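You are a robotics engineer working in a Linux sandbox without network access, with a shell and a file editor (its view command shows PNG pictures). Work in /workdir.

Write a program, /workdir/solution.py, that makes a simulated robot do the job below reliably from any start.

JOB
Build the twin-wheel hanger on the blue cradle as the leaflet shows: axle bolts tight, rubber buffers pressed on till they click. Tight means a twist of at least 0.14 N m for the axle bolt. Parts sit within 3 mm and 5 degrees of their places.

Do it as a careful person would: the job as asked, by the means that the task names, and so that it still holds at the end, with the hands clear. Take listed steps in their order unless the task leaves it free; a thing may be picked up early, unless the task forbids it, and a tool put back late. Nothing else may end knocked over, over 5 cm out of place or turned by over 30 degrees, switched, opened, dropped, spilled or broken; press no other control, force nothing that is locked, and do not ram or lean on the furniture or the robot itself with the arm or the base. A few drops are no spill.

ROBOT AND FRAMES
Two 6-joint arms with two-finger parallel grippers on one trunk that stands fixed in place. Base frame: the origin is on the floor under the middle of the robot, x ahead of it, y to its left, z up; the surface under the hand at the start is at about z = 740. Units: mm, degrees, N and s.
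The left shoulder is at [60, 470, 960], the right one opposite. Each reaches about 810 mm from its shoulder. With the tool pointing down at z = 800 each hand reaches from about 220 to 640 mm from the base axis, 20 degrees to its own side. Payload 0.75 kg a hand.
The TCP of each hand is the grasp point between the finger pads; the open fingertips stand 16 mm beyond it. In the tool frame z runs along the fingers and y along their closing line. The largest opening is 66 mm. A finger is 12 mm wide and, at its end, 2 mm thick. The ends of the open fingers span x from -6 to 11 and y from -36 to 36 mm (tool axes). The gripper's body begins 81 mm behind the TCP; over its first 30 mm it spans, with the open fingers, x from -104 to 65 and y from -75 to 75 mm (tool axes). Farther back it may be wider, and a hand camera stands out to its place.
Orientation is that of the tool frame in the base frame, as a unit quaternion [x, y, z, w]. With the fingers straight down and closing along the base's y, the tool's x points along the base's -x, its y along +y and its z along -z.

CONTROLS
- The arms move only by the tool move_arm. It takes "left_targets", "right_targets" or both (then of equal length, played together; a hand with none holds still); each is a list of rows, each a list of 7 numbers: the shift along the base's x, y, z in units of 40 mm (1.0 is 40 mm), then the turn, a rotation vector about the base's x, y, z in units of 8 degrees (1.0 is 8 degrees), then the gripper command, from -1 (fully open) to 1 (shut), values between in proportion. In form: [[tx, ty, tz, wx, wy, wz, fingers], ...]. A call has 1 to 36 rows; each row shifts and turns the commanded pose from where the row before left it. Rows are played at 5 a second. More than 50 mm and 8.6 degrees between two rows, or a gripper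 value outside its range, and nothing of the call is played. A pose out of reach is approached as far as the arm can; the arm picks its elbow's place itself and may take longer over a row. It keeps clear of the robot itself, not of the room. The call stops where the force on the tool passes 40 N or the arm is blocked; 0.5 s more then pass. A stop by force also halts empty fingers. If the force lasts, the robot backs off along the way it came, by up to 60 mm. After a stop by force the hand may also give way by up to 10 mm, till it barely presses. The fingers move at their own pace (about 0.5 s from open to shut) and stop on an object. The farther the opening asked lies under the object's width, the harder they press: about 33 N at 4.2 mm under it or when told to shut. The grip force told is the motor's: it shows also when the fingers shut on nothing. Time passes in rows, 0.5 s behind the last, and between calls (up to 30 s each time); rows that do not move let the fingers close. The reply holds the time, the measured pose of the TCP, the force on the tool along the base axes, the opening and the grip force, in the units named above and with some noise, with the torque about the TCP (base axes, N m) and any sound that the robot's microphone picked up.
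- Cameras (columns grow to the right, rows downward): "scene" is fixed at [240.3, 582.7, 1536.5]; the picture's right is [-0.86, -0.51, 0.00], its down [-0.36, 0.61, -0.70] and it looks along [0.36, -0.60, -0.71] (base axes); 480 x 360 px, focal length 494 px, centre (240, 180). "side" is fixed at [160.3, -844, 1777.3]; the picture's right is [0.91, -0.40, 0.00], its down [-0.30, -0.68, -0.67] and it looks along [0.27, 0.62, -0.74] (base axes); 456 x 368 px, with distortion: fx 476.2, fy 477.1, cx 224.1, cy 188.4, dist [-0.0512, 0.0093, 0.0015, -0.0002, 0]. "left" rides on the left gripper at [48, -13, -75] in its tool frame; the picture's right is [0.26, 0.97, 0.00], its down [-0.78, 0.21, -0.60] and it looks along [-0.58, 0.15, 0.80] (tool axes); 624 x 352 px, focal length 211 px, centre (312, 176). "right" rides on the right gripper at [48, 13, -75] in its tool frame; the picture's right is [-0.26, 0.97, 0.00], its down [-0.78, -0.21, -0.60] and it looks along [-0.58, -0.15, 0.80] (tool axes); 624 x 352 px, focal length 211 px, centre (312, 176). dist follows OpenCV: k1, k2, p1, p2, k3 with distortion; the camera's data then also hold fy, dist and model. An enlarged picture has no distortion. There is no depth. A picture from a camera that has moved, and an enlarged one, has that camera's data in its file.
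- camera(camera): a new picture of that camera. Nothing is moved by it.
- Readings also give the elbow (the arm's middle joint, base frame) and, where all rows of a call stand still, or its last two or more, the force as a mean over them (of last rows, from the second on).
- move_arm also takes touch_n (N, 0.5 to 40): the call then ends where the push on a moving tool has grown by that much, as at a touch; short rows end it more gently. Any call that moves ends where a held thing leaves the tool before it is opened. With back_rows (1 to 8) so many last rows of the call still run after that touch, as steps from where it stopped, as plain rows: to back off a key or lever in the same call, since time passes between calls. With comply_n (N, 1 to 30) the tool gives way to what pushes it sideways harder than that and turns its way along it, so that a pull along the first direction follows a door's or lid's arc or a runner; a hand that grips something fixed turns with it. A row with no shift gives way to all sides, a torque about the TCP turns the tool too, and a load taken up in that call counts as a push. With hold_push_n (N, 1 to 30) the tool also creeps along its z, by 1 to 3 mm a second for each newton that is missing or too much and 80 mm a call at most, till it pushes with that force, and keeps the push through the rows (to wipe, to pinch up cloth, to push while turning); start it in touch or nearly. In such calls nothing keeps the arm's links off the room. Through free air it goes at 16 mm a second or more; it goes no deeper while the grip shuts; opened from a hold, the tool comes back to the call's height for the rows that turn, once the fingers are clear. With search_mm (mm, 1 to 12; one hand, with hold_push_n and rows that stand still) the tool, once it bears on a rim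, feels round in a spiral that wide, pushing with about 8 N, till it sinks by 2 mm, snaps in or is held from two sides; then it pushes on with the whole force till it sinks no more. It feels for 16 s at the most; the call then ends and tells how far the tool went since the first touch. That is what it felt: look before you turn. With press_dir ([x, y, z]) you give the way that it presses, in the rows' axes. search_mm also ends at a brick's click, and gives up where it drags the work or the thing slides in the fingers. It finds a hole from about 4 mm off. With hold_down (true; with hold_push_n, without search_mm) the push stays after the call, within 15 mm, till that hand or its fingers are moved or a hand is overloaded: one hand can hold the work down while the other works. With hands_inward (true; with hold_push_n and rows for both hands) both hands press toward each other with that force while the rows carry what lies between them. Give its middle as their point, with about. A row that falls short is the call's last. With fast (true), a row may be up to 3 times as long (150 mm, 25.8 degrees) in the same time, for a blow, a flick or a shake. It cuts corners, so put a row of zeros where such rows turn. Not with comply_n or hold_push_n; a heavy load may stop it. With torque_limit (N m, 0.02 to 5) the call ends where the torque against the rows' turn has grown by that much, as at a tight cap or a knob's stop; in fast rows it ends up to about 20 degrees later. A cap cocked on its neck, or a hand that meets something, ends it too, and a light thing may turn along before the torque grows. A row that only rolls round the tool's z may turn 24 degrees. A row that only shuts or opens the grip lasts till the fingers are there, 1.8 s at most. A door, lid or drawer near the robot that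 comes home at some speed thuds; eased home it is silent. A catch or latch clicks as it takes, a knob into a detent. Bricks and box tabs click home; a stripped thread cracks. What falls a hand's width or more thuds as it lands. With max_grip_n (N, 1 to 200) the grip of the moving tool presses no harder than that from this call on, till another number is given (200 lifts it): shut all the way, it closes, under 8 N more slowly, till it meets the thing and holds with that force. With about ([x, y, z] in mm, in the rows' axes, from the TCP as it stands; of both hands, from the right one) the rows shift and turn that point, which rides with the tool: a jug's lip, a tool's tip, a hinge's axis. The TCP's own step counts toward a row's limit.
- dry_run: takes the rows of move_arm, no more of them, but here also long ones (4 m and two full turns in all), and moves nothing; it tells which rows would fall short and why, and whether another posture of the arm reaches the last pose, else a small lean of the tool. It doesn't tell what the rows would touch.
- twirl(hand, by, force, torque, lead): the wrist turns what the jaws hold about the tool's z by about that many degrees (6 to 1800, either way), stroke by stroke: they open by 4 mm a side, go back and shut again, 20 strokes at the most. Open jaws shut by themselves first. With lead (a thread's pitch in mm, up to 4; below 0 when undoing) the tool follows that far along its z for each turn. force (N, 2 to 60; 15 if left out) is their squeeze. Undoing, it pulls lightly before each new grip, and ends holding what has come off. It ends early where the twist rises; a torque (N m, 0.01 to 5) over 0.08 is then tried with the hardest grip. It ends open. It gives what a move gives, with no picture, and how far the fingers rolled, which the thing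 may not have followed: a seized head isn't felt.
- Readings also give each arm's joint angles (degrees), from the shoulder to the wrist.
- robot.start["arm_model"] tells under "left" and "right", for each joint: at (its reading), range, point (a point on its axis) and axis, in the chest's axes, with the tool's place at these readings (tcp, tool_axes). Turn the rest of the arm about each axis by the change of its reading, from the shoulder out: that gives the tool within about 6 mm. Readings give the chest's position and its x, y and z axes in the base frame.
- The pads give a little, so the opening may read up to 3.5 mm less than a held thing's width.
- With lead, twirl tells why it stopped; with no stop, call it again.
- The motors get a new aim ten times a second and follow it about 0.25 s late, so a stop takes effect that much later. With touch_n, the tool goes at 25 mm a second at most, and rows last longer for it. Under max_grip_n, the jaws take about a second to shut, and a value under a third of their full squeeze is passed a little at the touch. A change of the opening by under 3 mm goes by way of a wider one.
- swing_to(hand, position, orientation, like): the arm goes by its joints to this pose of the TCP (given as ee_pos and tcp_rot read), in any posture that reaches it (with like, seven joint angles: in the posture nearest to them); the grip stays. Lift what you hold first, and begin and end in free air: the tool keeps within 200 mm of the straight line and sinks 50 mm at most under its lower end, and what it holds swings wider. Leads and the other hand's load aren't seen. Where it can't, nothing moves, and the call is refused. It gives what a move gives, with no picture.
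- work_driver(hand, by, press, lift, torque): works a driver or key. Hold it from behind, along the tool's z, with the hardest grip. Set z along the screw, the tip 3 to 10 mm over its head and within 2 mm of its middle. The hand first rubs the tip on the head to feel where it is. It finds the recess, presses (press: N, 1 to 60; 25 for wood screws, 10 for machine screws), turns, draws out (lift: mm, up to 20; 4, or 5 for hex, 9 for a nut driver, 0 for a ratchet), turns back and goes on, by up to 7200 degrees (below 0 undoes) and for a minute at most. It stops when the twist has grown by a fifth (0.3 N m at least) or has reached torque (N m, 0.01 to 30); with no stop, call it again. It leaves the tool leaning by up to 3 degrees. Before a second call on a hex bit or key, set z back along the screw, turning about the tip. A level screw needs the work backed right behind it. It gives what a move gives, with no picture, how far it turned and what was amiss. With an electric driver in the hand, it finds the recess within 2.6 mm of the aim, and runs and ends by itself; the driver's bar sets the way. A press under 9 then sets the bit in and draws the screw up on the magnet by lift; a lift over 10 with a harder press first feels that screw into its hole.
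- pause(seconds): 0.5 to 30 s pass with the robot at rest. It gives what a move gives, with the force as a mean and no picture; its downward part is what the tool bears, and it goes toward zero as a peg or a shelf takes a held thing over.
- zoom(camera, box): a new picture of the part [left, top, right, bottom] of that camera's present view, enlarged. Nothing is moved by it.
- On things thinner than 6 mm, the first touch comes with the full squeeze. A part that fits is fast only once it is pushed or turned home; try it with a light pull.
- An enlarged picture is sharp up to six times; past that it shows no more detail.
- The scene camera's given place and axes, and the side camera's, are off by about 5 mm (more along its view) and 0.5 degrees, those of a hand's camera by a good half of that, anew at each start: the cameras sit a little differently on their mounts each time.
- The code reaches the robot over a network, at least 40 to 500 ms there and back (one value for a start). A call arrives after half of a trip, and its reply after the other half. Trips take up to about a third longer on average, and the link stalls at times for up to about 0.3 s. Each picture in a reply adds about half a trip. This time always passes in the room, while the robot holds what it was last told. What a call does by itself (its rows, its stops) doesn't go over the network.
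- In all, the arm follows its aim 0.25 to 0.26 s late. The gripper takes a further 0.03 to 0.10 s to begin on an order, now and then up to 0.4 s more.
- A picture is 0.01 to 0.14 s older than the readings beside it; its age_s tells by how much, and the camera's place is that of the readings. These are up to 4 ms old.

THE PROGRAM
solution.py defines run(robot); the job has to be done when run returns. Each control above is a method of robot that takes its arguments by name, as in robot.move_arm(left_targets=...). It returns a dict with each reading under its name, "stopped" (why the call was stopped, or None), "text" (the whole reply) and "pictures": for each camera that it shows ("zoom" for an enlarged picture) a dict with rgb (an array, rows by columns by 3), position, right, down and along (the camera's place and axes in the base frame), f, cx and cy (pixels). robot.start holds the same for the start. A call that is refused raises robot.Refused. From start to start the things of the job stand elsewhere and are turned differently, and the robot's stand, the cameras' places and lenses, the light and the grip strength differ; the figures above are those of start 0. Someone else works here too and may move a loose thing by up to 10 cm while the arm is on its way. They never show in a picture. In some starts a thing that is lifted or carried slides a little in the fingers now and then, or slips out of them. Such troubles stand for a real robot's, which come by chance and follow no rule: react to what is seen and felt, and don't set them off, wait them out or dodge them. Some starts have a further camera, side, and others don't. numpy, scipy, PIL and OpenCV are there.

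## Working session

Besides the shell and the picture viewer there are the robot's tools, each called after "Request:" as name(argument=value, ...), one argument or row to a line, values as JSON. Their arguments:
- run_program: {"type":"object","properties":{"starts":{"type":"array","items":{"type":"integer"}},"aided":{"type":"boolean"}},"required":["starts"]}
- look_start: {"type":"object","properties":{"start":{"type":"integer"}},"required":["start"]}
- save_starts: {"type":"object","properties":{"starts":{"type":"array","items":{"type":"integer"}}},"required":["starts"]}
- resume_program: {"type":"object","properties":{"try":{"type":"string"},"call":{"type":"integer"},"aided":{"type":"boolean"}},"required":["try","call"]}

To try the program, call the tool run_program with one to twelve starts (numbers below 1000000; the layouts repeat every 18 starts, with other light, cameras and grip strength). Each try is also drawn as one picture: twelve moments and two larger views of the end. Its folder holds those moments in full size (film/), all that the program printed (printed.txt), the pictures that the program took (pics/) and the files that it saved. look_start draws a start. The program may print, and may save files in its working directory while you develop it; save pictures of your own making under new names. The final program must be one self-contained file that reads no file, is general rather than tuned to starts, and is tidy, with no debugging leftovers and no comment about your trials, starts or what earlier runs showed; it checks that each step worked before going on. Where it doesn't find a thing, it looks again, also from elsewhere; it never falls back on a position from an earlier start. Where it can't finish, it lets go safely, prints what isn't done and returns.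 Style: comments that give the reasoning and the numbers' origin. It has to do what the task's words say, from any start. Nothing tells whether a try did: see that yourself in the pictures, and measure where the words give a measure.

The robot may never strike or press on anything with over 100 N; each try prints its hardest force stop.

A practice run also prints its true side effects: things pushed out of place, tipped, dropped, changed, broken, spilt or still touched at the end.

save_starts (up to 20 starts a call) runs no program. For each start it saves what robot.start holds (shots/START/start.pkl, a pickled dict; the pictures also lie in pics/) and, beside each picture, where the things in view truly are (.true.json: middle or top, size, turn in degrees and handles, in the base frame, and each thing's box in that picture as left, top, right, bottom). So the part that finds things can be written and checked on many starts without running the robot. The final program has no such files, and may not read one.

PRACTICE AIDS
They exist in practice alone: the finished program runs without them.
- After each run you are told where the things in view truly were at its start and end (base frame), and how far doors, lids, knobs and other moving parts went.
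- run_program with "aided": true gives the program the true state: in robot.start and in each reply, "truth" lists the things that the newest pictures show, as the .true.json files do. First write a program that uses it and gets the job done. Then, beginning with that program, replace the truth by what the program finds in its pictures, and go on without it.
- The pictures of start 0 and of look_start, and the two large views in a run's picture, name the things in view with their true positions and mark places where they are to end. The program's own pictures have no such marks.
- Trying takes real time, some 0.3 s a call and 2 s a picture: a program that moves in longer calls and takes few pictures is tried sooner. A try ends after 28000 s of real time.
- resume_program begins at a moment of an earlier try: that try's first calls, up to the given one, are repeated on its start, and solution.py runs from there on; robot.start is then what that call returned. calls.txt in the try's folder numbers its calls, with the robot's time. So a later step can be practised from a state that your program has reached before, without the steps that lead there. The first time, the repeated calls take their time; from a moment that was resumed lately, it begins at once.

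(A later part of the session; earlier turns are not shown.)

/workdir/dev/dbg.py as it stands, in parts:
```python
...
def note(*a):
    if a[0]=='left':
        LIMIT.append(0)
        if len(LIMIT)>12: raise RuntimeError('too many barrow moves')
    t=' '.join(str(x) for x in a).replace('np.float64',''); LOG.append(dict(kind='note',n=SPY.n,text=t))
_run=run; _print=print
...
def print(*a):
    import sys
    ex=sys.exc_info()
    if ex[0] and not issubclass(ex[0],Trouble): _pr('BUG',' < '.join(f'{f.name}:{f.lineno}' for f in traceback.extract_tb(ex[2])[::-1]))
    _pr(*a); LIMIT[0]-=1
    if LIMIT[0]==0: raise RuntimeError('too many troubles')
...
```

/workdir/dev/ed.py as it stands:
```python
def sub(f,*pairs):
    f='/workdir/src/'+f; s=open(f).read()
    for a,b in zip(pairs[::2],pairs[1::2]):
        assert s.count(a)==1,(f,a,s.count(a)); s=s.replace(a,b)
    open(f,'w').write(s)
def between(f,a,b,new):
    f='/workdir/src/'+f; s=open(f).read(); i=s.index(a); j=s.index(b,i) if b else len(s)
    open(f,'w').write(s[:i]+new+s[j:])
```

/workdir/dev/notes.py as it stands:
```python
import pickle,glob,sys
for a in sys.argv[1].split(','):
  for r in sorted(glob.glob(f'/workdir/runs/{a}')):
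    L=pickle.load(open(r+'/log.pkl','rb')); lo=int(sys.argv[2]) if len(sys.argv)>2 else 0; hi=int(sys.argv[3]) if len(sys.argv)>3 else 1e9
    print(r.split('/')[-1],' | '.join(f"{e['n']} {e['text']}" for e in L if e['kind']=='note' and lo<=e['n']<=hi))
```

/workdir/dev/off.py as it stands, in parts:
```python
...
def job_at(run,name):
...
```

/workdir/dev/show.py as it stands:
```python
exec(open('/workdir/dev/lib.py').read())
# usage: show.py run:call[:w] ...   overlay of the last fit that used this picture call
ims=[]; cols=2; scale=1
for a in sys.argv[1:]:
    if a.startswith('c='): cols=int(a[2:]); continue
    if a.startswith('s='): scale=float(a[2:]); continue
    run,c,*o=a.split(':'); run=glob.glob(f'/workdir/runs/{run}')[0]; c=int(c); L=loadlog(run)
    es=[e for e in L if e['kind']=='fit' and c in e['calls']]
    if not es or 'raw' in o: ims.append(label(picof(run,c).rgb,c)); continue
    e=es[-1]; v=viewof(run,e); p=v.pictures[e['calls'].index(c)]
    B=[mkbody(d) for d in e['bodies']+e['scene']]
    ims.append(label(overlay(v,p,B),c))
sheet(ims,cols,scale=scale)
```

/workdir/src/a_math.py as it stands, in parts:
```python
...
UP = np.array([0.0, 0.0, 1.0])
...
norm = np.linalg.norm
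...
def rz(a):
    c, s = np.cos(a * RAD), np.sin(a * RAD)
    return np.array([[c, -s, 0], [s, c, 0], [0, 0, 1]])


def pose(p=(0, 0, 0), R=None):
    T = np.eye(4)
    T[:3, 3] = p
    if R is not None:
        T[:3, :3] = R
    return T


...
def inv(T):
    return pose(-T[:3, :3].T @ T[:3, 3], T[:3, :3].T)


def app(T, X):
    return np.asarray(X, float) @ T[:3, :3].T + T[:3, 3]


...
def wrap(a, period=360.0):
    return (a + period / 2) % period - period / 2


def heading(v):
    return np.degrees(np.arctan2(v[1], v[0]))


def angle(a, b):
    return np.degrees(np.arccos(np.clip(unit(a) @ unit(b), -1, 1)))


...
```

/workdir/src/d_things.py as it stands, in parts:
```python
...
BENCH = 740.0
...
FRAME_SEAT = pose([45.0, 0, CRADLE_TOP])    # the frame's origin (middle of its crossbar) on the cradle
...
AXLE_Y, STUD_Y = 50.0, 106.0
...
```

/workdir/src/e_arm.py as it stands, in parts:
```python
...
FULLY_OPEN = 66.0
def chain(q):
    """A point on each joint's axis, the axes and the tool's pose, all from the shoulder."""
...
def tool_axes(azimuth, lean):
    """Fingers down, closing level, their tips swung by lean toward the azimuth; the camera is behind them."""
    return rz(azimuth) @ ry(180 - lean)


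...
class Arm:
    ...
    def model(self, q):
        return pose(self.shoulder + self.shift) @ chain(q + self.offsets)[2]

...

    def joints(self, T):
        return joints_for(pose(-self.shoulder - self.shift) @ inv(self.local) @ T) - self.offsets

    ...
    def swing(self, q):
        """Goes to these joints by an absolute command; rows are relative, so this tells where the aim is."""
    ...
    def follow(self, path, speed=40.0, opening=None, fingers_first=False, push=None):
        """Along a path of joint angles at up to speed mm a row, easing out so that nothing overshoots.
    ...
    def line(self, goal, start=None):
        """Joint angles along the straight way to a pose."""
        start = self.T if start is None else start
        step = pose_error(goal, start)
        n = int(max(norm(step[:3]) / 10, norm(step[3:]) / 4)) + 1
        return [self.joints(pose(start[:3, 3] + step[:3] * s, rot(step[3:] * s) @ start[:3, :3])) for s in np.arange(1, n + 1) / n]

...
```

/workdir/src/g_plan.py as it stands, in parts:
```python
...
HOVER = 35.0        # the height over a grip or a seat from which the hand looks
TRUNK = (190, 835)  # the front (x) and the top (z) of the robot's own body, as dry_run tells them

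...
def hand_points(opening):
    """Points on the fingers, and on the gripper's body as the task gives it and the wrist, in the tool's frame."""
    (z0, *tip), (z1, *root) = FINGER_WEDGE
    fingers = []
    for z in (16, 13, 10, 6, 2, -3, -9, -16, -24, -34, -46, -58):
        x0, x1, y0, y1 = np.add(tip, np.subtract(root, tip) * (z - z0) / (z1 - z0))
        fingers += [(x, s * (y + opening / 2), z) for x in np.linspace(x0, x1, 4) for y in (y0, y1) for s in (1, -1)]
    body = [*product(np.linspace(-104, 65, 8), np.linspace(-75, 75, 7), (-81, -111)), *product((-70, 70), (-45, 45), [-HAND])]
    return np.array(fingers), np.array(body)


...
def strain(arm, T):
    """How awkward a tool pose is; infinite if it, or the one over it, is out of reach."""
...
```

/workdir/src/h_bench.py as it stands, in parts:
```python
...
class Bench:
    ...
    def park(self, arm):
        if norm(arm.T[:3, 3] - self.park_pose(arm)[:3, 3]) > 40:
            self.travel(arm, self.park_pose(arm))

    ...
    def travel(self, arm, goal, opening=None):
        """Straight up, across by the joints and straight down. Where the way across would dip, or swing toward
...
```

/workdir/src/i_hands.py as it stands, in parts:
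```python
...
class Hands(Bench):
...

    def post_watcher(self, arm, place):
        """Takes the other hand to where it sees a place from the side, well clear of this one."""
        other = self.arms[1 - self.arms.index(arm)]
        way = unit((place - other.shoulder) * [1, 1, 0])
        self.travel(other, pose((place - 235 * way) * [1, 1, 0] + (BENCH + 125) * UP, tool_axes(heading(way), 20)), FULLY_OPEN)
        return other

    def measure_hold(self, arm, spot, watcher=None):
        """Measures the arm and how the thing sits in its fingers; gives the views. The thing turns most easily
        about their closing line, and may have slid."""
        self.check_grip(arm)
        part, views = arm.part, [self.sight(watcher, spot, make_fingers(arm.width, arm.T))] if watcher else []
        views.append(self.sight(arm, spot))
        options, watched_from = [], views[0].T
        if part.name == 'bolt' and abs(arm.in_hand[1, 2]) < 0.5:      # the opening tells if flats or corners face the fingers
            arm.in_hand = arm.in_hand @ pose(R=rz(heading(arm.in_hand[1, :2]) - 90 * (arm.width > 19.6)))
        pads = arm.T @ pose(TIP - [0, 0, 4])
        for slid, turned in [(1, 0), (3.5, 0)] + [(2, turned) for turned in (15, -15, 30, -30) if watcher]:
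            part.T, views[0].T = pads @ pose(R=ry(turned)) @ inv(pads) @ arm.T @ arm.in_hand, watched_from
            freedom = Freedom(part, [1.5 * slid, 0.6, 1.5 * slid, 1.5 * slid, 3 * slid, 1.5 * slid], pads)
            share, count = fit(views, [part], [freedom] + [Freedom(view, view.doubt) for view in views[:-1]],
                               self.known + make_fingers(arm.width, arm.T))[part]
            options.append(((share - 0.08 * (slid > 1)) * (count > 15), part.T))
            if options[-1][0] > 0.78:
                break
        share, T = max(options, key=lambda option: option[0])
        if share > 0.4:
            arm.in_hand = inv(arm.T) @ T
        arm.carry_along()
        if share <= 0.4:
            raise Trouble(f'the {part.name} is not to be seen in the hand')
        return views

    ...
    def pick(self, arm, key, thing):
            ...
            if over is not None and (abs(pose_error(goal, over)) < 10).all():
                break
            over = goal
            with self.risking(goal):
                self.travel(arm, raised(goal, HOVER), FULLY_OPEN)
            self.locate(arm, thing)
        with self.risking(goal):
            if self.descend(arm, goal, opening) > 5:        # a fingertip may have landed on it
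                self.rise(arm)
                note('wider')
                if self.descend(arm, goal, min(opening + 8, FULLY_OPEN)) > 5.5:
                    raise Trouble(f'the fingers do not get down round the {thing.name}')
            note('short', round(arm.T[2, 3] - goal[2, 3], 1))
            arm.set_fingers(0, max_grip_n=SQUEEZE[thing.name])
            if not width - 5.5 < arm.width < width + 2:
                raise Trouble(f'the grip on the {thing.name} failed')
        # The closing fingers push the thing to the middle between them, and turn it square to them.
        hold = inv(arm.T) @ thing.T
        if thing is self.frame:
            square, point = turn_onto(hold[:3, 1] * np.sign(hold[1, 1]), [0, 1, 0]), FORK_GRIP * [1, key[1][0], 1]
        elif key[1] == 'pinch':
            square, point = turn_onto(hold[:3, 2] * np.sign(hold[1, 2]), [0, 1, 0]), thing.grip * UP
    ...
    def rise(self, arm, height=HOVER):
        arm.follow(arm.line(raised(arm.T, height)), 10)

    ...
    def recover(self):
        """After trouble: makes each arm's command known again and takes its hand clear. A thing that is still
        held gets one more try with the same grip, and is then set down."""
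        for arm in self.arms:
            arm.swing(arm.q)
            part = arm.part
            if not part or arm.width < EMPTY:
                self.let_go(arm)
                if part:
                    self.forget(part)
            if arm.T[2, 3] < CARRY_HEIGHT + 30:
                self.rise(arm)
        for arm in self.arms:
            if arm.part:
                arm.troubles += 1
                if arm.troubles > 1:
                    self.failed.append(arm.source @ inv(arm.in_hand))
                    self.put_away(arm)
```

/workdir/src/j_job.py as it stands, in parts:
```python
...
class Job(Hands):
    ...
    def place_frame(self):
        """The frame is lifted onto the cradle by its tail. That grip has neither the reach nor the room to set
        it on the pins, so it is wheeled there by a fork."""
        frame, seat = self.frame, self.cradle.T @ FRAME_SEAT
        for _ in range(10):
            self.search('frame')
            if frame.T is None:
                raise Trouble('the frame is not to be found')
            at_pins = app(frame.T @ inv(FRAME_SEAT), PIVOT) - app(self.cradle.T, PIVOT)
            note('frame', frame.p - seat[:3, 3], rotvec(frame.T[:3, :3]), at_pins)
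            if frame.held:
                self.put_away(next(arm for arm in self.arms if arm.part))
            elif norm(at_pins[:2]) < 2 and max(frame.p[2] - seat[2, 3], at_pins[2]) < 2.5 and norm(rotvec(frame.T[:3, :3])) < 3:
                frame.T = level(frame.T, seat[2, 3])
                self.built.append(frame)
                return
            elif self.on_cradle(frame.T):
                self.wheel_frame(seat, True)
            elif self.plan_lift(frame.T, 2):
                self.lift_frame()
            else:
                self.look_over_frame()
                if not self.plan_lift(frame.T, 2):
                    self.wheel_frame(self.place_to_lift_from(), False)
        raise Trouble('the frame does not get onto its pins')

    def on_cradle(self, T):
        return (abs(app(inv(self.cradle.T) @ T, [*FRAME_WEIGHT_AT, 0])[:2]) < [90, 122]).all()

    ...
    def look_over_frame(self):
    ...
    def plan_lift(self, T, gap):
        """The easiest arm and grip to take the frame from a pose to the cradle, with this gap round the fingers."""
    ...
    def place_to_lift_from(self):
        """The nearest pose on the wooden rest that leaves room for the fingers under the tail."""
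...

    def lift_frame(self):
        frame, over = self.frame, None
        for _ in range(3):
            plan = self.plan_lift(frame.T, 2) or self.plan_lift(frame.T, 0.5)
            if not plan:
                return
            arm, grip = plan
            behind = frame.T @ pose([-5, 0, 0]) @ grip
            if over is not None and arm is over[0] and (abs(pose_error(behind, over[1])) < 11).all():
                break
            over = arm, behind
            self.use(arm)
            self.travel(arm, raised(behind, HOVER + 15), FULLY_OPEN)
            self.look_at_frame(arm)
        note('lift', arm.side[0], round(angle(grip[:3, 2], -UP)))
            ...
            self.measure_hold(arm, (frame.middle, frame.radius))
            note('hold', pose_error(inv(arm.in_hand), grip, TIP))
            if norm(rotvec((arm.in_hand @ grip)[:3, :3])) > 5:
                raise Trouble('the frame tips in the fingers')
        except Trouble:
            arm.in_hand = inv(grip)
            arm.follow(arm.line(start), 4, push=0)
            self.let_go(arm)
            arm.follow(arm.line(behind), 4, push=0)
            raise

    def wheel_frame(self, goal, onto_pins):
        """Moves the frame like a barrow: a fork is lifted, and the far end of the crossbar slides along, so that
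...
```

```bash
cd /workdir && python3 dev/notes.py '036*266' 480 900 | tr '|' '\n' | cut -c1-170 | head -60; awk '$1>=585 && $1<=604' runs/036_start266/calls.txt | cut -c1-110
```

```text
036_start266 495 washer off [-0.1  2.4  0.5] 
 495 !! lay on the left washer: the washer is not in line with its bush 
 516 washer off [-0.8 -0.3  0.8] 
 516 washer l (-40, 'flat') 15.5  
 526 short 0.1 
 548 washer off [ 0.2 -0.3  0.3] 
 548 bolt r (-110, 'shank') 14.2 stage 
 564 short -1.5 
 580 bolt l (-55, 'top') 5.3  
 590 short -0.1 
 628 peck bolt 4.4 [-3.3 -4.5] 0.0 
 669 peck bolt 20.1 [-10.1 -13.7] 0.0 
 670 !! put in the left bolt: the left arm did not get where it was sent 
 672 !! put in the left bolt: the left arm did not get where it was sent 
 718 peck bolt 7.0 [-1.8 -5. ] 0.0 
 753 peck bolt 7.6 [-1.6 -4.9] 0.0 
 754 !! put in the left bolt: the left arm did not get where it was sent 
 788 washer off [-3.9  1.7  1. ] 
 788 !! put in the left bolt: the washer is not in line with its bush 
 810 washer off [-0.9 -1.1  0.3] 
 810 bolt l (-55, 'top') 5.3  
 821 short 0.0 
 868 peck bolt 6.2 [-0.2  0.4] 0.0 
 896 peck bolt 6.1 [-2.8 -5.3] 0.0 
 897 !! put in the left bolt: the left arm did not get where it was sent
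585 797.3 s move_arm
586 798.7 s move_arm
587 799.5 s move_arm
588 800.3 s move_arm
589 801.1 s move_arm
590 802.0 s move_arm
591 803.4 s move_arm
592 804.6 s move_arm
593 809.0 s move_arm
594 809.1 s camera
595 809.3 s zoom
596 811.1 s move_arm
597 815.0 s move_arm
598 815.1 s camera
599 815.3 s zoom
600 815.6 s camera
601 815.8 s zoom
602 817.8 s move_arm
603 818.6 s move_arm
604 819.5 s move_arm
```

```bash
cd /workdir && python3 dev/show.py '036_start266:598:raw' '036_start266:599:raw' c=2; echo ok
```

```text
ok
```

View /workdir/dev/m.png

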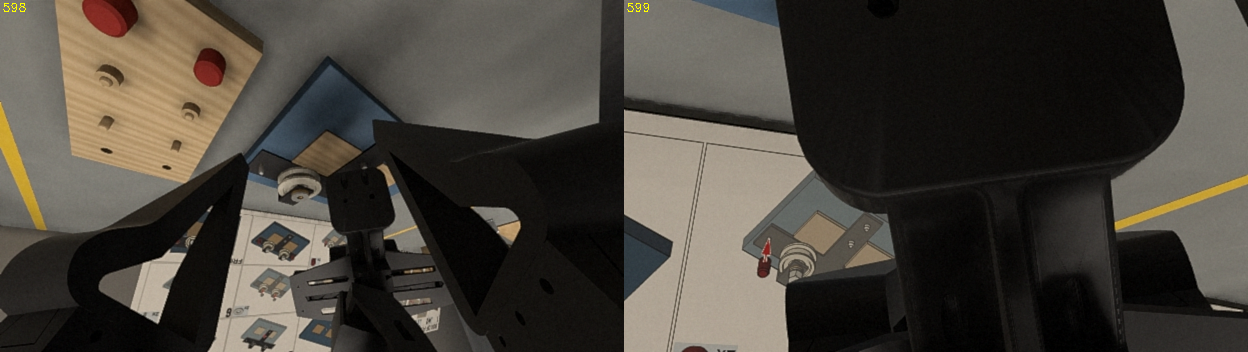

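```bash
cd /workdir && cat src/a_math.py | head -95; cat dev/off.py; cat dev/ed.py
```

```text
from contextlib import contextmanager
from copy import copy
from functools import lru_cache, partial
from itertools import product

import cv2
import numpy as np
from scipy.optimize import linprog
from scipy.spatial import ConvexHull
from scipy.spatial.transform import Rotation


# ----------------------------------------------------------------------------------------------
# Poses (4 x 4 matrices, mm and degrees)
# ----------------------------------------------------------------------------------------------

UP = np.array([0.0, 0.0, 1.0])
RAD = np.pi / 180
norm = np.linalg.norm


def unit(v):
    v = np.asarray(v, float)
    return v / np.maximum(norm(v, axis=-1, keepdims=True), 1e-12)


def rot(v):
    return Rotation.from_rotvec(np.array(v, float), degrees=True).as_matrix()


def rotvec(R):
    return Rotation.from_matrix(np.array(R)).as_rotvec(degrees=True)


def rx(a):
    c, s = np.cos(a * RAD), np.sin(a * RAD)
    return np.array([[1, 0, 0], [0, c, -s], [0, s, c]])


def ry(a):
    c, s = np.cos(a * RAD), np.sin(a * RAD)
    return np.array([[c, 0, s], [0, 1, 0], [-s, 0, c]])


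def rz(a):
    c, s = np.cos(a * RAD), np.sin(a * RAD)
    return np.array([[c, -s, 0], [s, c, 0], [0, 0, 1]])


def pose(p=(0, 0, 0), R=None):
    T = np.eye(4)
    T[:3, 3] = p
    if R is not None:
        T[:3, :3] = R
    return T


def raised(T, height):
    return pose(height * UP) @ T


def level(T, z):
    """The same place and heading, lying level at a height."""
    return pose([*T[:2, 3], z], rz(heading(T[:, 0])))


def inv(T):
    return pose(-T[:3, :3].T @ T[:3, 3], T[:3, :3].T)


def app(T, X):
    return np.asarray(X, float) @ T[:3, :3].T + T[:3, 3]


def about(point, R):
    """The motion that turns everything by R about a point."""
    point = np.asarray(point, float)
    return pose(point - R @ point, R)


def wrap(a, period=360.0):
    return (a + period / 2) % period - period / 2


def heading(v):
    return np.degrees(np.arctan2(v[1], v[0]))


def angle(a, b):
    return np.degrees(np.arccos(np.clip(unit(a) @ unit(b), -1, 1)))


def turn_onto(a, b):
    """The shortest rotation that takes direction a to direction b."""
    return rot(unit(np.cross(a, b)) * angle(a, b))
# offline: a Job restored from a mark of a run
exec(open('/workdir/dev/lib.py').read())
note=lambda *a:None; mark=lambda *a:None
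def job_at(run,name):
    run=glob.glob(f'/workdir/runs/{run}')[0]; L=loadlog(run)
    m=[e for e in L if e['kind']=='mark' and e['name']==name][-1]; S=m['state']
    init=Arm.__init__; Arm.__init__=lambda s,r,side: s.__dict__.update(robot=r,part=None)
    class R: Refused=KeyError
    J=Job(R); Arm.__init__=init
    for a,d in zip(J.arms,S['arms']): a.__dict__.update(d)
    for b,T in zip((J.cradle,J.frame,J.board,J.rest),S['fixed']): b.T=T
    def mk(d):
        if d['name']=='frame': return J.frame
        p=Part(d['name']); p.T=d['T']; return p
    J.loose=[mk(d) for d in S['loose']]; J.built=[mk(d) for d in S['built']]
    return J,L,run
def sub(f,*pairs):
    f='/workdir/src/'+f; s=open(f).read()
    for a,b in zip(pairs[::2],pairs[1::2]):
        assert s.count(a)==1,(f,a,s.count(a)); s=s.replace(a,b)
    open(f,'w').write(s)
def between(f,a,b,new):
    f='/workdir/src/'+f; s=open(f).read(); i=s.index(a); j=s.index(b,i) if b else len(s)
    open(f,'w').write(s[:i]+new+s[j:])
```

```bash
cd /workdir && cp -r src /tmp/src_bak_1140 && python3 - <<'EOF'
exec(open('/workdir/dev/ed.py').read())
sub('e_arm.py','''    def joints(self, T):
''','''    def links(self, q):
        """Points along the middle of the forearm and of the hand."""
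        points, _, T = chain(q)
        return self.shoulder + self.shift + np.vstack([np.linspace(points[2], points[3], 10), np.linspace(points[3], T[:3, 3], 8)])

    def joints(self, T):
''')
sub('g_plan.py','''TRUNK = (190, 835)''','''BODY = np.array([[-104, -75, -111], [65, 75, -81]])     # the box round the gripper's body, in the tool's frame
TRUNK = (190, 835)''',
'''on the gripper's body as the task gives it and the wrist, in''','''on the gripper's body and the wrist, in''',
'''product(np.linspace(-104, 65, 8), np.linspace(-75, 75, 7), (-81, -111))''','''product(*map(np.linspace, *BODY, (8, 7, 2)))''')
between('i_hands.py','    def post_watcher(','    def measure_hold(','''    def post_watcher(self, arm, place):
        """Takes the other hand to where it sees a place from the side, past this hand's body. The robot halts
        an arm whose middle line comes within some 115 mm of the other's, so they keep well apart."""
        other, options = self.arms[1 - self.arms.index(arm)], []
        for turn, distance in product((0, 15, -15, 30, -30, 45, -45), (235, 280)):
            azimuth = heading(place - other.shoulder) + turn
            T = pose([*place[:2], BENCH + 125], rz(azimuth)) @ pose([-distance, 0, 0], tool_axes(0, 20))
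            sight = app(inv(arm.T), np.linspace(place, app(T, other.mount[:3, 3]), 60))
            hidden = ((sight > BODY[0]) & (sight < BODY[1])).all(1).any()
            apart = norm(other.links(other.joints(T))[:, None] - arm.links(arm.q), axis=-1).min()
            if strain(other, T) < np.inf:
                options.append((max(175 - apart, 0) / 5 + 5 * hidden + abs(turn) / 20 + distance / 45, T))
        if options:
            self.travel(other, min(options, key=lambda option: option[0])[1], FULLY_OPEN)
            return other

''')
EOF
cat > dev/t41.py <<'EOF'
exec(open('/workdir/dev/off.py').read())
from collections import Counter
C=Counter()
for r in sorted(glob.glob('/workdir/runs/'+sys.argv[1])):
    try: J,L,_=job_at(r.split('/')[-1],'find the cradle')
    except Exception: continue
    last={}
    for i,e in enumerate(L):
        if e['kind']!='play': continue
        o='left' if e['side']=='right' else 'right'
        if e['by']=='follow<travel' and o in last and last[o]['part'] is not None and last[o]['by']=='follow<bring' and e['T'][2,3]<900:
            arm=J.arms[o=='right']; other=J.arms[o!='right']; h=last[o]
            arm.q=h['q']; arm.local=h['T']@inv(arm.model(h['q'])); place=h['part'][:3,3]
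            got=[]; J.travel=lambda a,T,op=None: got.append(T)
            J.post_watcher(arm,place)
            def info(T):
                sight = app(inv(arm.T), np.linspace(place, app(T, other.mount[:3, 3]), 60))
                g=np.maximum(BODY[0]-sight,sight-BODY[1]).max(1).min()
                apart = norm(other.links(other.joints(T))[:, None] - arm.links(arm.q), axis=-1).min()
                return round(apart),round(g),round(strain(other,T),1)
            az=heading(place-other.shoulder); T0=pose([*place[:2], BENCH + 125], rz(az)) @ pose([-235, 0, 0], tool_axes(0, 20))
            if not got: print(r[-7:],e['n'],'NONE',info(T0),place); continue
            same=np.allclose(got[0],T0); C[same]+=1
            if not same: print(r[-12:],e['n'],o[0],place.round(),round(angle(arm.T[:3,2],-UP)),info(T0),'->',info(got[0]),round(wrap(heading(got[0][:3,2])-az)),round(norm((got[0][:3,3]-place)[:2])))
        last[e['side']]=e
print(C)
EOF
python3 dev/t41.py '03[456]*' | sed 's/np.float64//g'
```

```text
034_start218 223 l [539. 149. 793.] 39 (152, -13, (1.1)) -> (180, 6, (1.2)) 15 235
034_start225 1089 r [484. -39. 798.] 50 (174, -2, (1.2)) -> (207, 19, (1.3)) -15 235
034_start227 977 r [ 534. -106.  798.] 49 (141, -10, (1.2)) -> (177, 12, (1.3)) -15 235
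034_start230 313 l [532. 195. 794.] 39 (164, -13, (1.3)) -> (196, 8, (1.3)) 15 235
034_start230 342 l [531. 195. 794.] 35 (179, -6, (1.3)) -> (204, 16, (1.3)) 15 235
035_start236 218 l [540. 147. 794.] 39 (151, -13, (1.2)) -> (179, 7, (1.2)) 15 235
035_start246 575 l [522. 154. 799.] 49 (137, -12, (1.3)) -> (211, 18, (1.5)) 30 235
035_start248 379 l [528. 197. 796.] 40 (178, 0, (1.2)) -> (206, 20, (1.3)) 15 235
036_start254 220 l [539. 150. 793.] 40 (159, -9, (1.2)) -> (186, 13, (1.3)) 15 235
036_start254 407 l [540. 150. 799.] 54 (125, -14, (1.2)) -> (198, 21, (1.3)) 30 235
036_start255 578 r [ 520. -104.  801.] 54 (171, 10, (1.2)) -> (195, 29, (1.2)) -15 235
036_start257 485 l [543. 113. 800.] 48 (150, -13, (1.1)) -> (188, 6, (1.1)) 15 235
036_start259 751 l [486. 134. 801.] 53 (102, -15, (1.2)) -> (224, 21, (3.5)) 45 280
036_start264 513 l [526. 149. 800.] 48 (141, -13, (1.3)) -> (211, 19, (1.4)) 30 235
036_start266 333 l [528. 197. 795.] 40 (174, -2, (1.3)) -> (203, 18, (1.4)) 15 235
036_start266 597 l [528. 196. 802.] 53 (96, -15, (1.3)) -> (198, -3, (1.8)) 30 280
036_start266 682 l [526. 196. 801.] 52 (103, -14, (1.3)) -> (177, 3, (5.1)) 30 235
036_start266 828 l [528. 195. 800.] 53 (96, -14, (1.3)) -> (200, -2, (1.7)) 30 280
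036_start266 907 l [526. 195. 802.] 53 (96, -13, (1.3)) -> (202, -2, (1.7)) 30 280
036_start266 1042 l [530. 196. 801.] 52 (99, -15, (1.3)) -> (202, -1, (1.8)) 30 280
036_start266 1133 l [526. 198. 798.] 52 (103, -15, (1.3)) -> (211, 5, (1.8)) 30 280
036_start268 650 r [ 529. -101.  801.] 48 (144, -14, (1.2)) -> (178, 6, (1.2)) -15 235
Counter({True: 142, False: 22})
```

```bash
cd /workdir && python3 - <<'EOF'
exec(open('/workdir/dev/ed.py').read())
sub('i_hands.py','''            hidden = ((sight > BODY[0]) & (sight < BODY[1])).all(1).any()
''','''            past = np.maximum(BODY[0] - sight, sight - BODY[1]).max(1).min()
''','''max(175 - apart, 0) / 5 + 5 * hidden + ''','''max(175 - apart, 0) / 5 + max(8 - past, 0) / 3 + ''',
'''        for arm in self.arms:
            arm.swing(arm.q)
            part = arm.part
''','''        for arm in sorted(self.arms, key=lambda arm: arm.part is not None):
            try:
                arm.swing(arm.q)
            except arm.robot.Refused:       # next to the other arm or the trunk, only rows take it away
                arm.aim = arm.q
            part = arm.part
''','''                self.rise(arm)
        for arm in self.arms:
            if arm.part:
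                arm.troubles += 1''','''                self.rise(arm)
            if not arm.part and any(other.part for other in self.arms):
                self.park(arm)
        for arm in self.arms:
            if arm.part:
                arm.troubles += 1''')
EOF
python3 dev/t41.py '036*' | sed 's/np.float64//g' | tail -14; python3 dev/notes.py '036*259' 0 760 | tr '|' '\n' | cut -c1-150
```

```text
036_start257 485 l [543. 113. 800.] 48 (150, -13, (1.1)) -> (188, 6, (1.1)) 15 235
036_start259 751 l [486. 134. 801.] 53 (102, -15, (1.2)) -> (224, 21, (3.5)) 45 280
036_start260 466 l [524.  15. 800.] 54 (172, 5, (1.3)) -> (199, 28, (1.3)) 15 235
036_start264 513 l [526. 149. 800.] 48 (141, -13, (1.3)) -> (211, 19, (1.4)) 30 235
036_start265 618 l [537.  39. 798.] 54 (178, 3, (1.2)) -> (208, 24, (1.3)) 15 235
036_start266 333 l [528. 197. 795.] 40 (174, -2, (1.3)) -> (203, 18, (1.4)) 15 235
036_start266 597 l [528. 196. 802.] 53 (96, -15, (1.3)) -> (198, -3, (1.8)) 30 280
036_start266 682 l [526. 196. 801.] 52 (103, -14, (1.3)) -> (177, 3, (5.1)) 30 235
036_start266 828 l [528. 195. 800.] 53 (96, -14, (1.3)) -> (200, -2, (1.7)) 30 280
036_start266 907 l [526. 195. 802.] 53 (96, -13, (1.3)) -> (202, -2, (1.7)) 30 280
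036_start266 1042 l [530. 196. 801.] 52 (99, -15, (1.3)) -> (202, -1, (1.8)) 30 280
036_start266 1133 l [526. 198. 798.] 52 (103, -15, (1.3)) -> (211, 5, (1.8)) 30 280
036_start268 650 r [ 529. -101.  801.] 48 (144, -14, (1.2)) -> (178, 6, (1.2)) -15 235
Counter({True: 58, False: 16})
036_start259 6 identify wheel [653. 129. 756.] 0.19 [655.7 128.9 748.5] 0 
 7 identify bolt [398. 420. 748.] 0.33 [399.1 424.3 747.6] 80 
 8 identify bolt [413. 510. 748.] 0 
 9 identify bolt [434. 255. 748.] 0.2 [448.3 255.5 747.5] 80 
 10 identify bolt [764. 156. 748.] 0 
 11 identify bolt [578. 195. 748.] 0.34 [561.3 200.2 747.5] 80 
 12 identify bolt [683. 372. 748.] 0 
 13 identify bolt [419. 558. 748.] 0.41 [408.5 595.8 748.4] 80 
 14 identify bolt [554. 342. 748.] 0.47 [548.5 315.5 747.5] 80 
 20 identify bolt [ 512. -522.  748.] 0.26 [ 504.3 -527.3  747. ] 80 
 21 identify bolt [ 404. -534.  748.] 0.26 [ 403.7 -526.9  747.1] 80 
 22 identify bolt [ 596. -261.  748.] 1.02 [ 595.9 -262.7  747.8] 80 
 23 identify bolt [ 380. -369.  748.] 0.4 [ 369.1 -377.4  747.3] 80 
 24 identify bolt [ 518. -303.  748.] 0.33 [ 512.8 -315.6  747.6] 80 
 25 identify bolt [ 392. -306.  748.] 0.33 [ 381.5 -316.   748. ] 80 
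 26 identify bolt [ 473. -306.  748.] 0 
 27 identify bolt [722.  18. 748.] 0.43 [762.   38.6 746.9] 80 
 31 identify bolt [413. 510. 748.] 0 
 32 identify bolt [446. 324. 748.] 0 
 33 identify bolt [683. 372. 748.] 0 
 34 identify bolt [395. 420. 748.] 0 
 35 identify bolt [419. 552. 748.] 0.16 [404.4 553.6 746.8] 80 
 36 identify bolt [578. 192. 748.] 0 
 37 identify bolt [656. 306. 748.] 0 
 38 identify bolt [740. 342. 748.] 0 
 42 identify wheel [ 272. -105.  756.] 1.0 [ 272.3 -103.1  748.7] 0 
 43 identify bolt [521. 576. 748.] 0.05 [505.6 553.8 746.9] 80 
 44 identify bolt [299.  18. 748.] 0.98 [296.8   3.8 748. ] 80 
 44 frame [-95.6 267.8  -5.1] [-0.3 -0.2 21.9] [-89.  233.8  -5.3] 
 47 frame [-95.7 268.4  -4.3] [-0.  -0.2 22. ] [-89.  234.3  -4.7] 
 51 shift 0 -6 0 4 
 51 wheel l (-5, (1, 0)) 0.6 
 62 short -0.6 
 69 frame [-92.  261.9  -4.4] [-0.3 -0.4 21.8] [-85.4 228.   -4.9] 
 73 frame [-93.1 260.7  -4.1] [-0.  -0.2 21.7] [-86.6 227.1  -4.4] 
 77 frame [-91.7 261.2  -4.2] [-0.3 -0.3 21.8] [-85.1 227.3  -4.5] 
 81 frame [-93.2 260.6  -4.2] [-0.  -0.2 21.7] [-86.6 227.   -4.5] 
 85 frame [-91.7 260.9  -4.2] [-0.4 -0.2 21.7] [-85.1 227.1  -4.3] 
 89 frame [-93.  260.7  -4. ] [-0.  -0.2 21.7] [-86.5 227.   -4.2] 
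 93 frame [-91.4 260.8  -4.1] [-0.4 -0.2 21.8] [-84.8 226.9  -4.3] 
 97 frame [-93.  260.6  -4. ] [ 0.  -0.2 21.7] [-86.5 226.9  -4.3] 
 101 !! put the frame on its pins: the frame does not get onto its pins 
 105 frame [-91.6 260.7  -4.2] [-0.4 -0.3 21.7] [-85.  226.9  -4.4] 
 109 frame [-93.1 260.6  -4.1] [-0.  -0.2 21.7] [-86.6 227.   -4.4] 
 113 frame [-91.6 260.8  -4.4] [-0.3 -0.2 21.7] [-85.  227.   -4.6] 
 117 frame [-93.  260.5  -4.2] [-0.  -0.2 21.7] [-86.5 226.8  -4.4] 
 121 frame [-91.6 260.7  -4.4] [-0.4 -0.3 21.8] [-85.  226.9  -4.7] 
 125 frame [-93.  260.6  -4.2] [-0.  -0.2 21.7] [-86.5 226.9  -4.5] 
 129 frame [-91.5 260.6  -4.2] [-0.4 -0.3 21.7] [-84.9 226.8  -4.5] 
 133 frame [-93.  260.6  -4.3] [-0.1 -0.2 21.7] [-86.5 226.9  -4.6] 
 137 frame [-91.4 260.6  -4.2] [-0.4 -0.4 21.9] [-84.7 226.6  -4.7] 
 141 frame [-93.  260.5  -4.3] [-0.1 -0.2 21.7] [-86.5 226.8  -4.5] 
 145 !! put the frame on its pins: the frame does not get onto its pins 
 149 frame [-91.7 260.7  -4.4] [-0.4 -0.2 21.8] [-85.1 226.8  -4.5] 
 153 frame [-93.  260.7  -4.1] [-0.  -0.2 21.7] [-86.5 227.1  -4.5] 
 157 frame [-91.6 260.7  -4.1] [-0.4 -0.4 21.8] [-84.9 226.7  -4.7] 
 161 frame [-93.1 260.5  -4.3] [-0.1 -0.2 21.7] [-86.6 226.8  -4.5] 
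 165 frame [-91.5 260.4  -4.3] [-0.4 -0.2 21.8] [-84.9 226.5  -4.5] 
 169 frame [-93.1 260.4  -4.5] [-0.1 -0.2 21.7] [-86.6 226.7  -4.8] 
 173 frame [-91.1 260.6  -4.4] [-0.4 -0.3 21.8] [-84.5 226.6  -4.7] 
 177 frame [-93.1 260.5  -4.4] [-0.1 -0.2 21.8] [-86.6 226.8  -4.7] 
 181 shift 6 6 0 6.5 
 181 wheel l (-5, (1, 0)) 0.6 
 192 short -0.2 
 199 frame [-89.3 268.   -4. ] [-0.3 -0.5 21.5] [-82.8 234.5  -4.7] 
 203 lift l 15 
 228 hold [-1.5 -0.1 -1.2 -0.5 -2.5 -0.8] 
 228 frame [-85.  271.3   7.3] [ 0.   1.7 21.8] [-78.9 237.4  10. ] 
 240 !! put the frame on its pins: the frame does not get onto its pins 
 245 frame [-26.6  53.6   4. ] [0. 0. 0.] [-26.6  53.6   4. ] 
 245 wheel l (0, (1, 0)) 0.5 
 255 short -0.7 
 283 left 2.8 
 288 frame [ 0.6 -0.7 -0.1] [-0.2 -0.5 -0.3] [ 0.8 -0.3 -0.8] 
 294 identify wheel [ 320. -234.  756.] 0.9 [ 320.2 -232.   750.9] 0 
 294 wheel l (-30, 'top') 2.1  
 304 short -0.3 
 337 wheel off [ 0.6 -0.1  0.3] 
 337 wheel r (-35, 'top') 4.1  
 348 short -0.3 
 381 wheel off [1.2 1.  0.3] 
 381 !! slide in the right wheel: the wheel is not under the hole of its fork 
 386 wheel l (-20, 'top') 1.0  
 398 short -1.7 
 412 wheel off [-0.3 -2.   0.4] 
 412 !! slide in the right wheel: the wheel is not under the hole of its fork 
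 417 wheel l (-20, 'top') 1.0  
 426 short 0.3 
 440 wheel off [1.1 0.8 0.3] 
 440 bush r (-20, 'top') 5.2 stage 
 451 short 0.2 
 465 bush l (-5, 'top') 0.2  
 474 short -0.1 
 477 !! put in the left bush: the left arm was stopped in row 10 (left hand): the held thing left the tool; the commanded pose is now the measured one
 484 identify bush [413.  36. 756.] 0.67 [410.1  41.5 765.7] 80 
 485 identify bush [551. 438. 756.] 0.22 [551.9 449.3 749.7] 82 
 486 identify bush [ 458. -222.  756.] 0.2 [ 460.3 -225.8  749. ] 82 
 487 identify bush [ 497. -222.  756.] 0.19 [ 501.6 -225.6  749.1] 82 
 491 identify bush [413.  39. 756.] 0.9 [410.2  42.2 769.2] 82 
 491 bush r (-50, 'top') 10.1 stage 
 502 short 0.2 
 517 bush l (-5, 'top') 0.2  
 529 short -2.5 
 552 peck bush -0.0 [-0.   0.4] 0.0 
 566 bush left 0.3 
 570 bush off [ 0.2 -0.3 -0.1] 
 570 bush r (-35, 'top') 3.7  
 582 short -1.0 
 604 peck bush -2.5 [0.2 0.5] 0.0 
 614 bush left 0.3 
 618 bush off [0.3 0.1 0.2] 
 618 washer l (-40, 'top') 4.3  
 630 short 0.0 
 651 washer off [ 1.6 -0.9  0.4] 
 651 !! lay on the left washer: the washer is not in line with its bush 
 672 washer off [-0.4  0.4  0.2] 
 672 washer r (-35, 'top') 3.6  
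 684 short -0.7 
 705 washer off [-0.4 -0.4  0.6] 
 705 bolt l (-90, 'shank') 9.6 stage 
 718 short -0.2 
 732 bolt l (-55, 'top') 5.3  
 744 short -0.8 
 751 !! put in the left bolt: the right arm did not get where it was sent 
 752 !! BUG _answer:53 < call:67 < call:2397 < swing:752 < recover:1930 < attempt:2369 
 752 !! put in the left bolt: it found no way there; nothing moved 
 753 !! BUG _answer:53 < call:67 < call:2397 < swing:752 < recover:1930 < attempt:2369 
 753 !! put in the left bolt: it found no way there; nothing moved 
 754 !! BUG _answer:53 < call:67 < call:2397 < swing:752 < recover:1930 < attempt:2369 
 754 !! put in the left bolt: it found no way there; nothing moved 
 755 !! BUG _answer:53 < call:67 < call:2397 < swing:752 < recover:1930 < attempt:2369 
 755 !! put in the left bolt: it found no way there; nothing moved 
 756 !! BUG _answer:53 < call:67 < call:2397 < swing:752 < recover:1930 < attempt:2369 
 756 !! put in the left bolt: it found no way there; nothing moved 
 757 !! BUG _answer:53 < call:67 < call:2397 < swing:752 < recover:1930 < attempt:2369 
 757 !! put in the left bolt: it found no way there; nothing moved 
 758 !! BUG _answer:53 < call:67 < call:2397 < swing:752 < recover:1930 < attempt:2369 
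 758 !! put in the left bolt: it found no way there; nothing moved 
 759 !! BUG _answer:53 < call:67 < call:2397 < swing:752 < recover:1930 < attempt:2369 
 759 !! put in the left bolt: it found no way there; nothing moved 
 760 !! BUG _answer:53 < call:67 < call:2397 < swing:752 < recover:1930 < attempt:2369 
 760 !! put in the left bolt: it found no way there; nothing moved
```

```bash
cd /workdir && python3 - <<'EOF'
exec(open('/workdir/dev/ed.py').read())
sub('j_job.py','''            elif self.plan_lift(frame.T, 2):
                self.lift_frame()
            else:
                self.look_over_frame()
                if not self.plan_lift(frame.T, 2):
                    self.wheel_frame(self.place_to_lift_from(), False)
''','''            else:
                if not self.plan_lift(frame.T, 2):
                    self.look_over_frame()
                if not (self.plan_lift(frame.T, 2) and self.lift_frame()):
                    self.wheel_frame(self.place_to_lift_from(), False)
''','''    def lift_frame(self):
''','''    def lift_frame(self):
        """Tells if the frame is lifted; a look from close by may show that there is no room for the fingers."""
''','''            if not plan:
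                return
''','''            if not plan:
                return False
''','''            arm.follow(arm.line(behind), 4, push=0)
            raise
''','''            arm.follow(arm.line(behind), 4, push=0)
            raise
        return True
''')
EOF
python3 dev/notes.py '036*258' 44 960 | tr '|' '\n' | grep -v identify | cut -c1-130
```

```text
036_start258 49 short 0.4 
 56 frame [-91.5 261.   -4.1] [  -7.7   -3.4 -175.8] [ 88.6 266.6 -12.1] 
 59 lift l 15 
 82 hold [-1.7  0.1 -3.4  0.8 -7.   0.4] 
 85 !! put the frame on its pins: the frame tips in the fingers 
 90 frame [-96.2 258.9  -4.9] [ -10.8   -1.6 -176.2] [ 83.1 263.8 -15.9] 
 93 shift -6 -6 15 6.5 
 93 wheel l (0, (1, 180)) 0.6 
 104 short 0.3 
 111 frame [-89.3 257.   -4.9] [  -0.3   -0.8 -161.8] [ 88.1 285.2  -5.4] 
 114 lift l 15 
 137 hold [-0.1 -0.  -3.4 -0.1 -1.1  0.2] 
 137 frame [-97.1 255.8   5.2] [  -1.5   -0.3 -162.3] [ 80.4 283.3   3.5] 
 149 frame [-26.9  54.6   4. ] [0. 0. 0.] [-26.9  54.6   4. ] 
 149 wheel l (-45, (1, 180)) 6.3 
 157 short 0.2 
 176 left -0.2 
 181 frame [ 0.4 -1.1  0.1] [-0.1 -0.  -0.5] [ 0.4 -0.3  0. ] 
 204 wheel l (-40, 'top') 6.1  
 213 short 0.0 
 242 wheel off [1.  0.2 0.2] 
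 242 wheel r (-35, 'top') 3.4  
 253 short -0.4 
 287 wheel off [ 1.1 -0.1  0.1] 
 287 bush r (-15, 'top') 7.8 stage 
 297 short -0.7 
 312 bush l (-35, 'top') 3.2  
 325 short 0.0 
 351 peck bush 0.1 [0.6 0.5] -0.2 
 361 bush left -0.1 
 365 bush off [ 0.2 -0.3  0. ] 
 365 bush r (-35, 'top') 2.9  
 377 short -0.1 
 404 peck bush -0.1 [ 0.2 -0.5] 0.0 
 414 bush left -0.2 
 418 bush off [-0.  -0.2  0. ] 
 418 washer r (-45, 'top') 11.1  
 429 short -0.2 
 452 washer off [-0.8 -0.1  0.7] 
 452 washer r (-35, 'top') 2.8  
 460 short -0.1 
 481 washer off [-0.4  0.5  0.2] 
 500 bolt r (-45, 'top') 20.6  
 510 short 0.4 
 552 peck bolt 6.9 [0.1 0.2] -0.1 
 581 peck bolt 8.1 [0.2 1.3] -3.7 
 581 !! put in the left bolt: the bolt has moved in the fingers 
 625 peck bolt 10.1 [-0.1 -1.8] 0.0 
 654 peck bolt 10.0 [ 0.1 -0. ] 0.0 
 682 peck bolt 9.8 [ 0.3 -1. ] 0.0 
 682 !! put in the left bolt: the bolt does not go into its hole 
 715 washer off [-1.2  4.9  0.8] 
 715 !! put in the left bolt: the washer is not in line with its bush 
 735 washer off [-3.   0.2  0.7] 
 735 !! put in the left bolt: the washer is not in line with its bush 
 755 washer off [-0.6  0.7  0. ] 
 755 bolt l (-40, 'top') 3.2  
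 767 short 0.1 
 797 peck bolt -0.2 [ 1.6 -0.2] 0.0 
 808 bolt in [-0.6  0.9  0.5] 
 812 stands 0.85 [ 0.4 -0.2  2.9] 
 812 turn l 35 -10 14.0 
 817 stands 0.65 [-0.4  0.1  3.8] 
 888 tight 18 19.3 0.05 [0.06, 0.09, 0.08, 0.26, 0.2] 25.0 
 892 stands 0.71 [-0.5  0.6  0.6] 
 892 bolt r (-55, 'top') 5.5  
 902 short -0.7 
 934 peck bolt 0.3 [ 0.6 -0.2] 0.0 
 946 bolt in [0.  0.2 1.5] 
 950 stands 0.79 [0.5 0.2 3.7] 
 950 turn r 35 70 13.3 
 954 stands 0.62 [-0.3 -0.   3.6]
```

```bash
cd /workdir && ls runs/036_start257 | head; tail -5 runs/036_start257/printed.txt; for s in 253 254 255 257 258 260 264 265 267 268; do echo -n "$s: "; python3 dev/notes.py "036*$s" | tr '|' '\n' | grep -E 'yaw|buffer (off|True|False)' | cut -c1-70 | tr '\n' ';' | sed 's/  */ /g'; echo; done
```

```text
calls.txt
film
film.png
log.pkl
pics
printed.txt
solution.py
872 The hanger is built.
872 calls 872 sim 1331 real 2117
253:  766 buffer True 6 [-2.6 2.1 -1.7] ; 773 buffer off [0. 0.2 0.2] ; 773 yaw 0.7944067751914594 ; 810 buffer True 6 [-1.3 -0.3 -2.6] ; 817 buffer off [ 0.1 -0.1 -0.2] ; 817 yaw -0.3142727302858907 ;
254:  757 buffer True 6 [-2.3 -0.3 -1.5] ; 764 buffer off [0.1 0.2 0.1] ; 764 yaw 0.030973247985915806 ; 802 buffer True 6 [ 0.3 0.3 -0.8] ; 807 buffer off [-0. -0.1 -0. ] ; 807 yaw 0.26724110918718613 ;
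255:  734 buffer True 6 [-0.1 0.7 0.6] ; 744 buffer off [ 0.1 0.1 -0.1] ; 744 yaw 0.3375326969324668 ; 783 buffer True 4 [-0.9 -1.2 -1. ] ; 788 buffer off [-0.1 -0.2 -0.2] ; 788 yaw 0.042014542451569256 ;
257:  821 buffer True 6 [-1.3 -0.4 -1.2] ; 828 buffer off [0.2 0.1 0.3] ; 828 yaw -0.269320903460111 ; 865 buffer True 6 [-2. -0.9 -1.5] ; 870 buffer off [ 0.1 -0.1 -0.1] ; 870 yaw -0.8258036417755426 ;
258:  1103 buffer True 4 [-5.1 2.6 -1.6] ; 1111 buffer off [ 0. 0.1 -0. ] ; 1111 yaw 1.6377158157941538 ; 1148 buffer True 6 [-0.1 0.2 -1. ] ; 1155 buffer off [ 0.1 -0.1 -0.1] ; 1155 yaw 0.21513708838829002 ;
260:  814 buffer True 6 [-1.5 1.5 -1.7] ; 821 buffer off [-0.1 0.2 0. ] ; 821 yaw 1.0671808477089657 ; 861 buffer True 6 [-0.4 -1.1 -0.8] ; 868 buffer off [ 0.1 -0.1 -0.1] ; 868 yaw -0.6752158042877956 ;
264:  842 buffer True 6 [1.1 0.3 0.6] ; 849 buffer off [ 0. 0.1 -0.1] ; 849 yaw 0.003632223338953499 ; 891 buffer True 6 [-0.2 -0.2 -0.2] ; 896 buffer off [ 0. -0.1 -0.1] ; 896 yaw 0.043509879260939126 ;
265:  994 buffer True 6 [-0.7 1.1 0.5] ; 1001 buffer off [ 0. 0. -0.] ; 1001 yaw 0.9113861511554561 ; 1038 buffer True 6 [-0.7 -0.6 -1.8] ; 1045 buffer off [-0. -0.1 0. ] ; 1045 yaw 0.032843782269238474 ;
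267:  870 buffer True 6 [-2.7 0.8 -1.6] ; 876 buffer off [ 0.1 -0.1 -0.2] ; 876 yaw 0.6471099944608676 ; 920 buffer True 4 [-1. -0.3 -1.8] ; 926 buffer off [ 0. -0.3 -0.1] ; 926 yaw -0.35749243598383146 ;
268:  803 buffer True 6 [-0.7 1. -1.2] ; 813 buffer off [ 0.1 0.1 -0.1] ; 813 yaw 0.4894742372710932 ; 856 buffer True 6 [-0.6 0.3 -2.3] ; 864 buffer off [-0. -0.3 0. ] ; 864 yaw -0.12179572688654573 ;
```

```bash
cd /workdir && grep -n "PINS\|FRAME_SEAT" src/d_things.py | head; cat > dev/t42.py <<'EOF'
exec(open('/workdir/dev/off.py').read())
for r in sorted(glob.glob('/workdir/runs/'+sys.argv[1])):
    try: J,L,_=job_at(r.split('/')[-1],'press on the right buffer')
    except Exception: continue
    studs=[[0,s*STUD_Y,0] for s in (1,-1)]
    off=app(J.frame.T,studs)-app(J.cradle.T@FRAME_SEAT,studs)
    print(r[-12:],off[:,:2].ravel().round(1),norm(off[:,:2],axis=1).max().round(1),round(heading(J.frame.T[:,0]),2))
EOF
python3 dev/t42.py '03[456]*'
```

```text
9:PINS, PIN_TOP = (-25.0, -67.0), 10.0         # x on the cradle; height over its top
10:FRAME_SEAT = pose([45.0, 0, CRADLE_TOP])    # the frame's origin (middle of its crossbar) on the cradle
25:    shapes += [Cylinder(x, 0, 2.8, z + PIN_TOP - 0.1, z + PIN_TOP, 'steel', (False, True)) for x in PINS]
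26:    return Body('cradle', shapes, [Cylinder(x, 0, 4.8, z, z + PIN_TOP - 3, 'steel') for x in PINS])
31:    shapes += [Spot(x - FRAME_SEAT[0, 3], 0, 5.9, PLATE, 'steel') for x in PINS]
034_start216 [-1.   0.4  0.   0.4] 1.1 0.29
034_start217 [ 0.3 -0.3 -1.1 -0.3] 1.1 -0.36
034_start220 [-0.9  0.1 -0.6  0.1] 0.9 0.08
034_start221 [-0.4 -0.4 -0.9 -0.4] 1.0 -0.12
034_start227 [-1.  -0.1  0.4 -0.1] 1.0 0.37
034_start233 [-0.5 -0.4 -0.4 -0.4] 0.6 0.02
035_start236 [-0.7  0.  -0.7  0. ] 0.7 -0.0
035_start242 [ 0.4 -0.5 -1.5 -0.5] 1.6 -0.51
035_start243 [-0.4  0.  -0.8  0. ] 0.8 -0.12
035_start244 [ 0.5 -1.1 -1.2 -1.1] 1.6 -0.45
035_start246 [ 0.4 -0.7 -1.8 -0.7] 1.9 -0.6
036_start253 [-0.  -0.3 -1.2 -0.3] 1.2 -0.31
036_start254 [-1.1  0.1 -0.1  0.1] 1.1 0.27
036_start255 [-0.3 -0.2 -0.2 -0.2] 0.4 0.04
036_start257 [ 0.7 -1.6 -2.3 -1.5] 2.8 -0.83
036_start258 [-0.3  0.   0.5  0. ] 0.5 0.22
036_start260 [ 0.6 -1.  -1.9 -1. ] 2.1 -0.68
036_start264 [-0.8 -0.1 -0.6 -0.1] 0.8 0.04
036_start265 [-0.8 -0.1 -0.7 -0.1] 0.8 0.03
036_start267 [-0.  -1.  -1.3 -1. ] 1.7 -0.36
036_start268 [-0.3 -0.9 -0.7 -0.9] 1.2 -0.12
```

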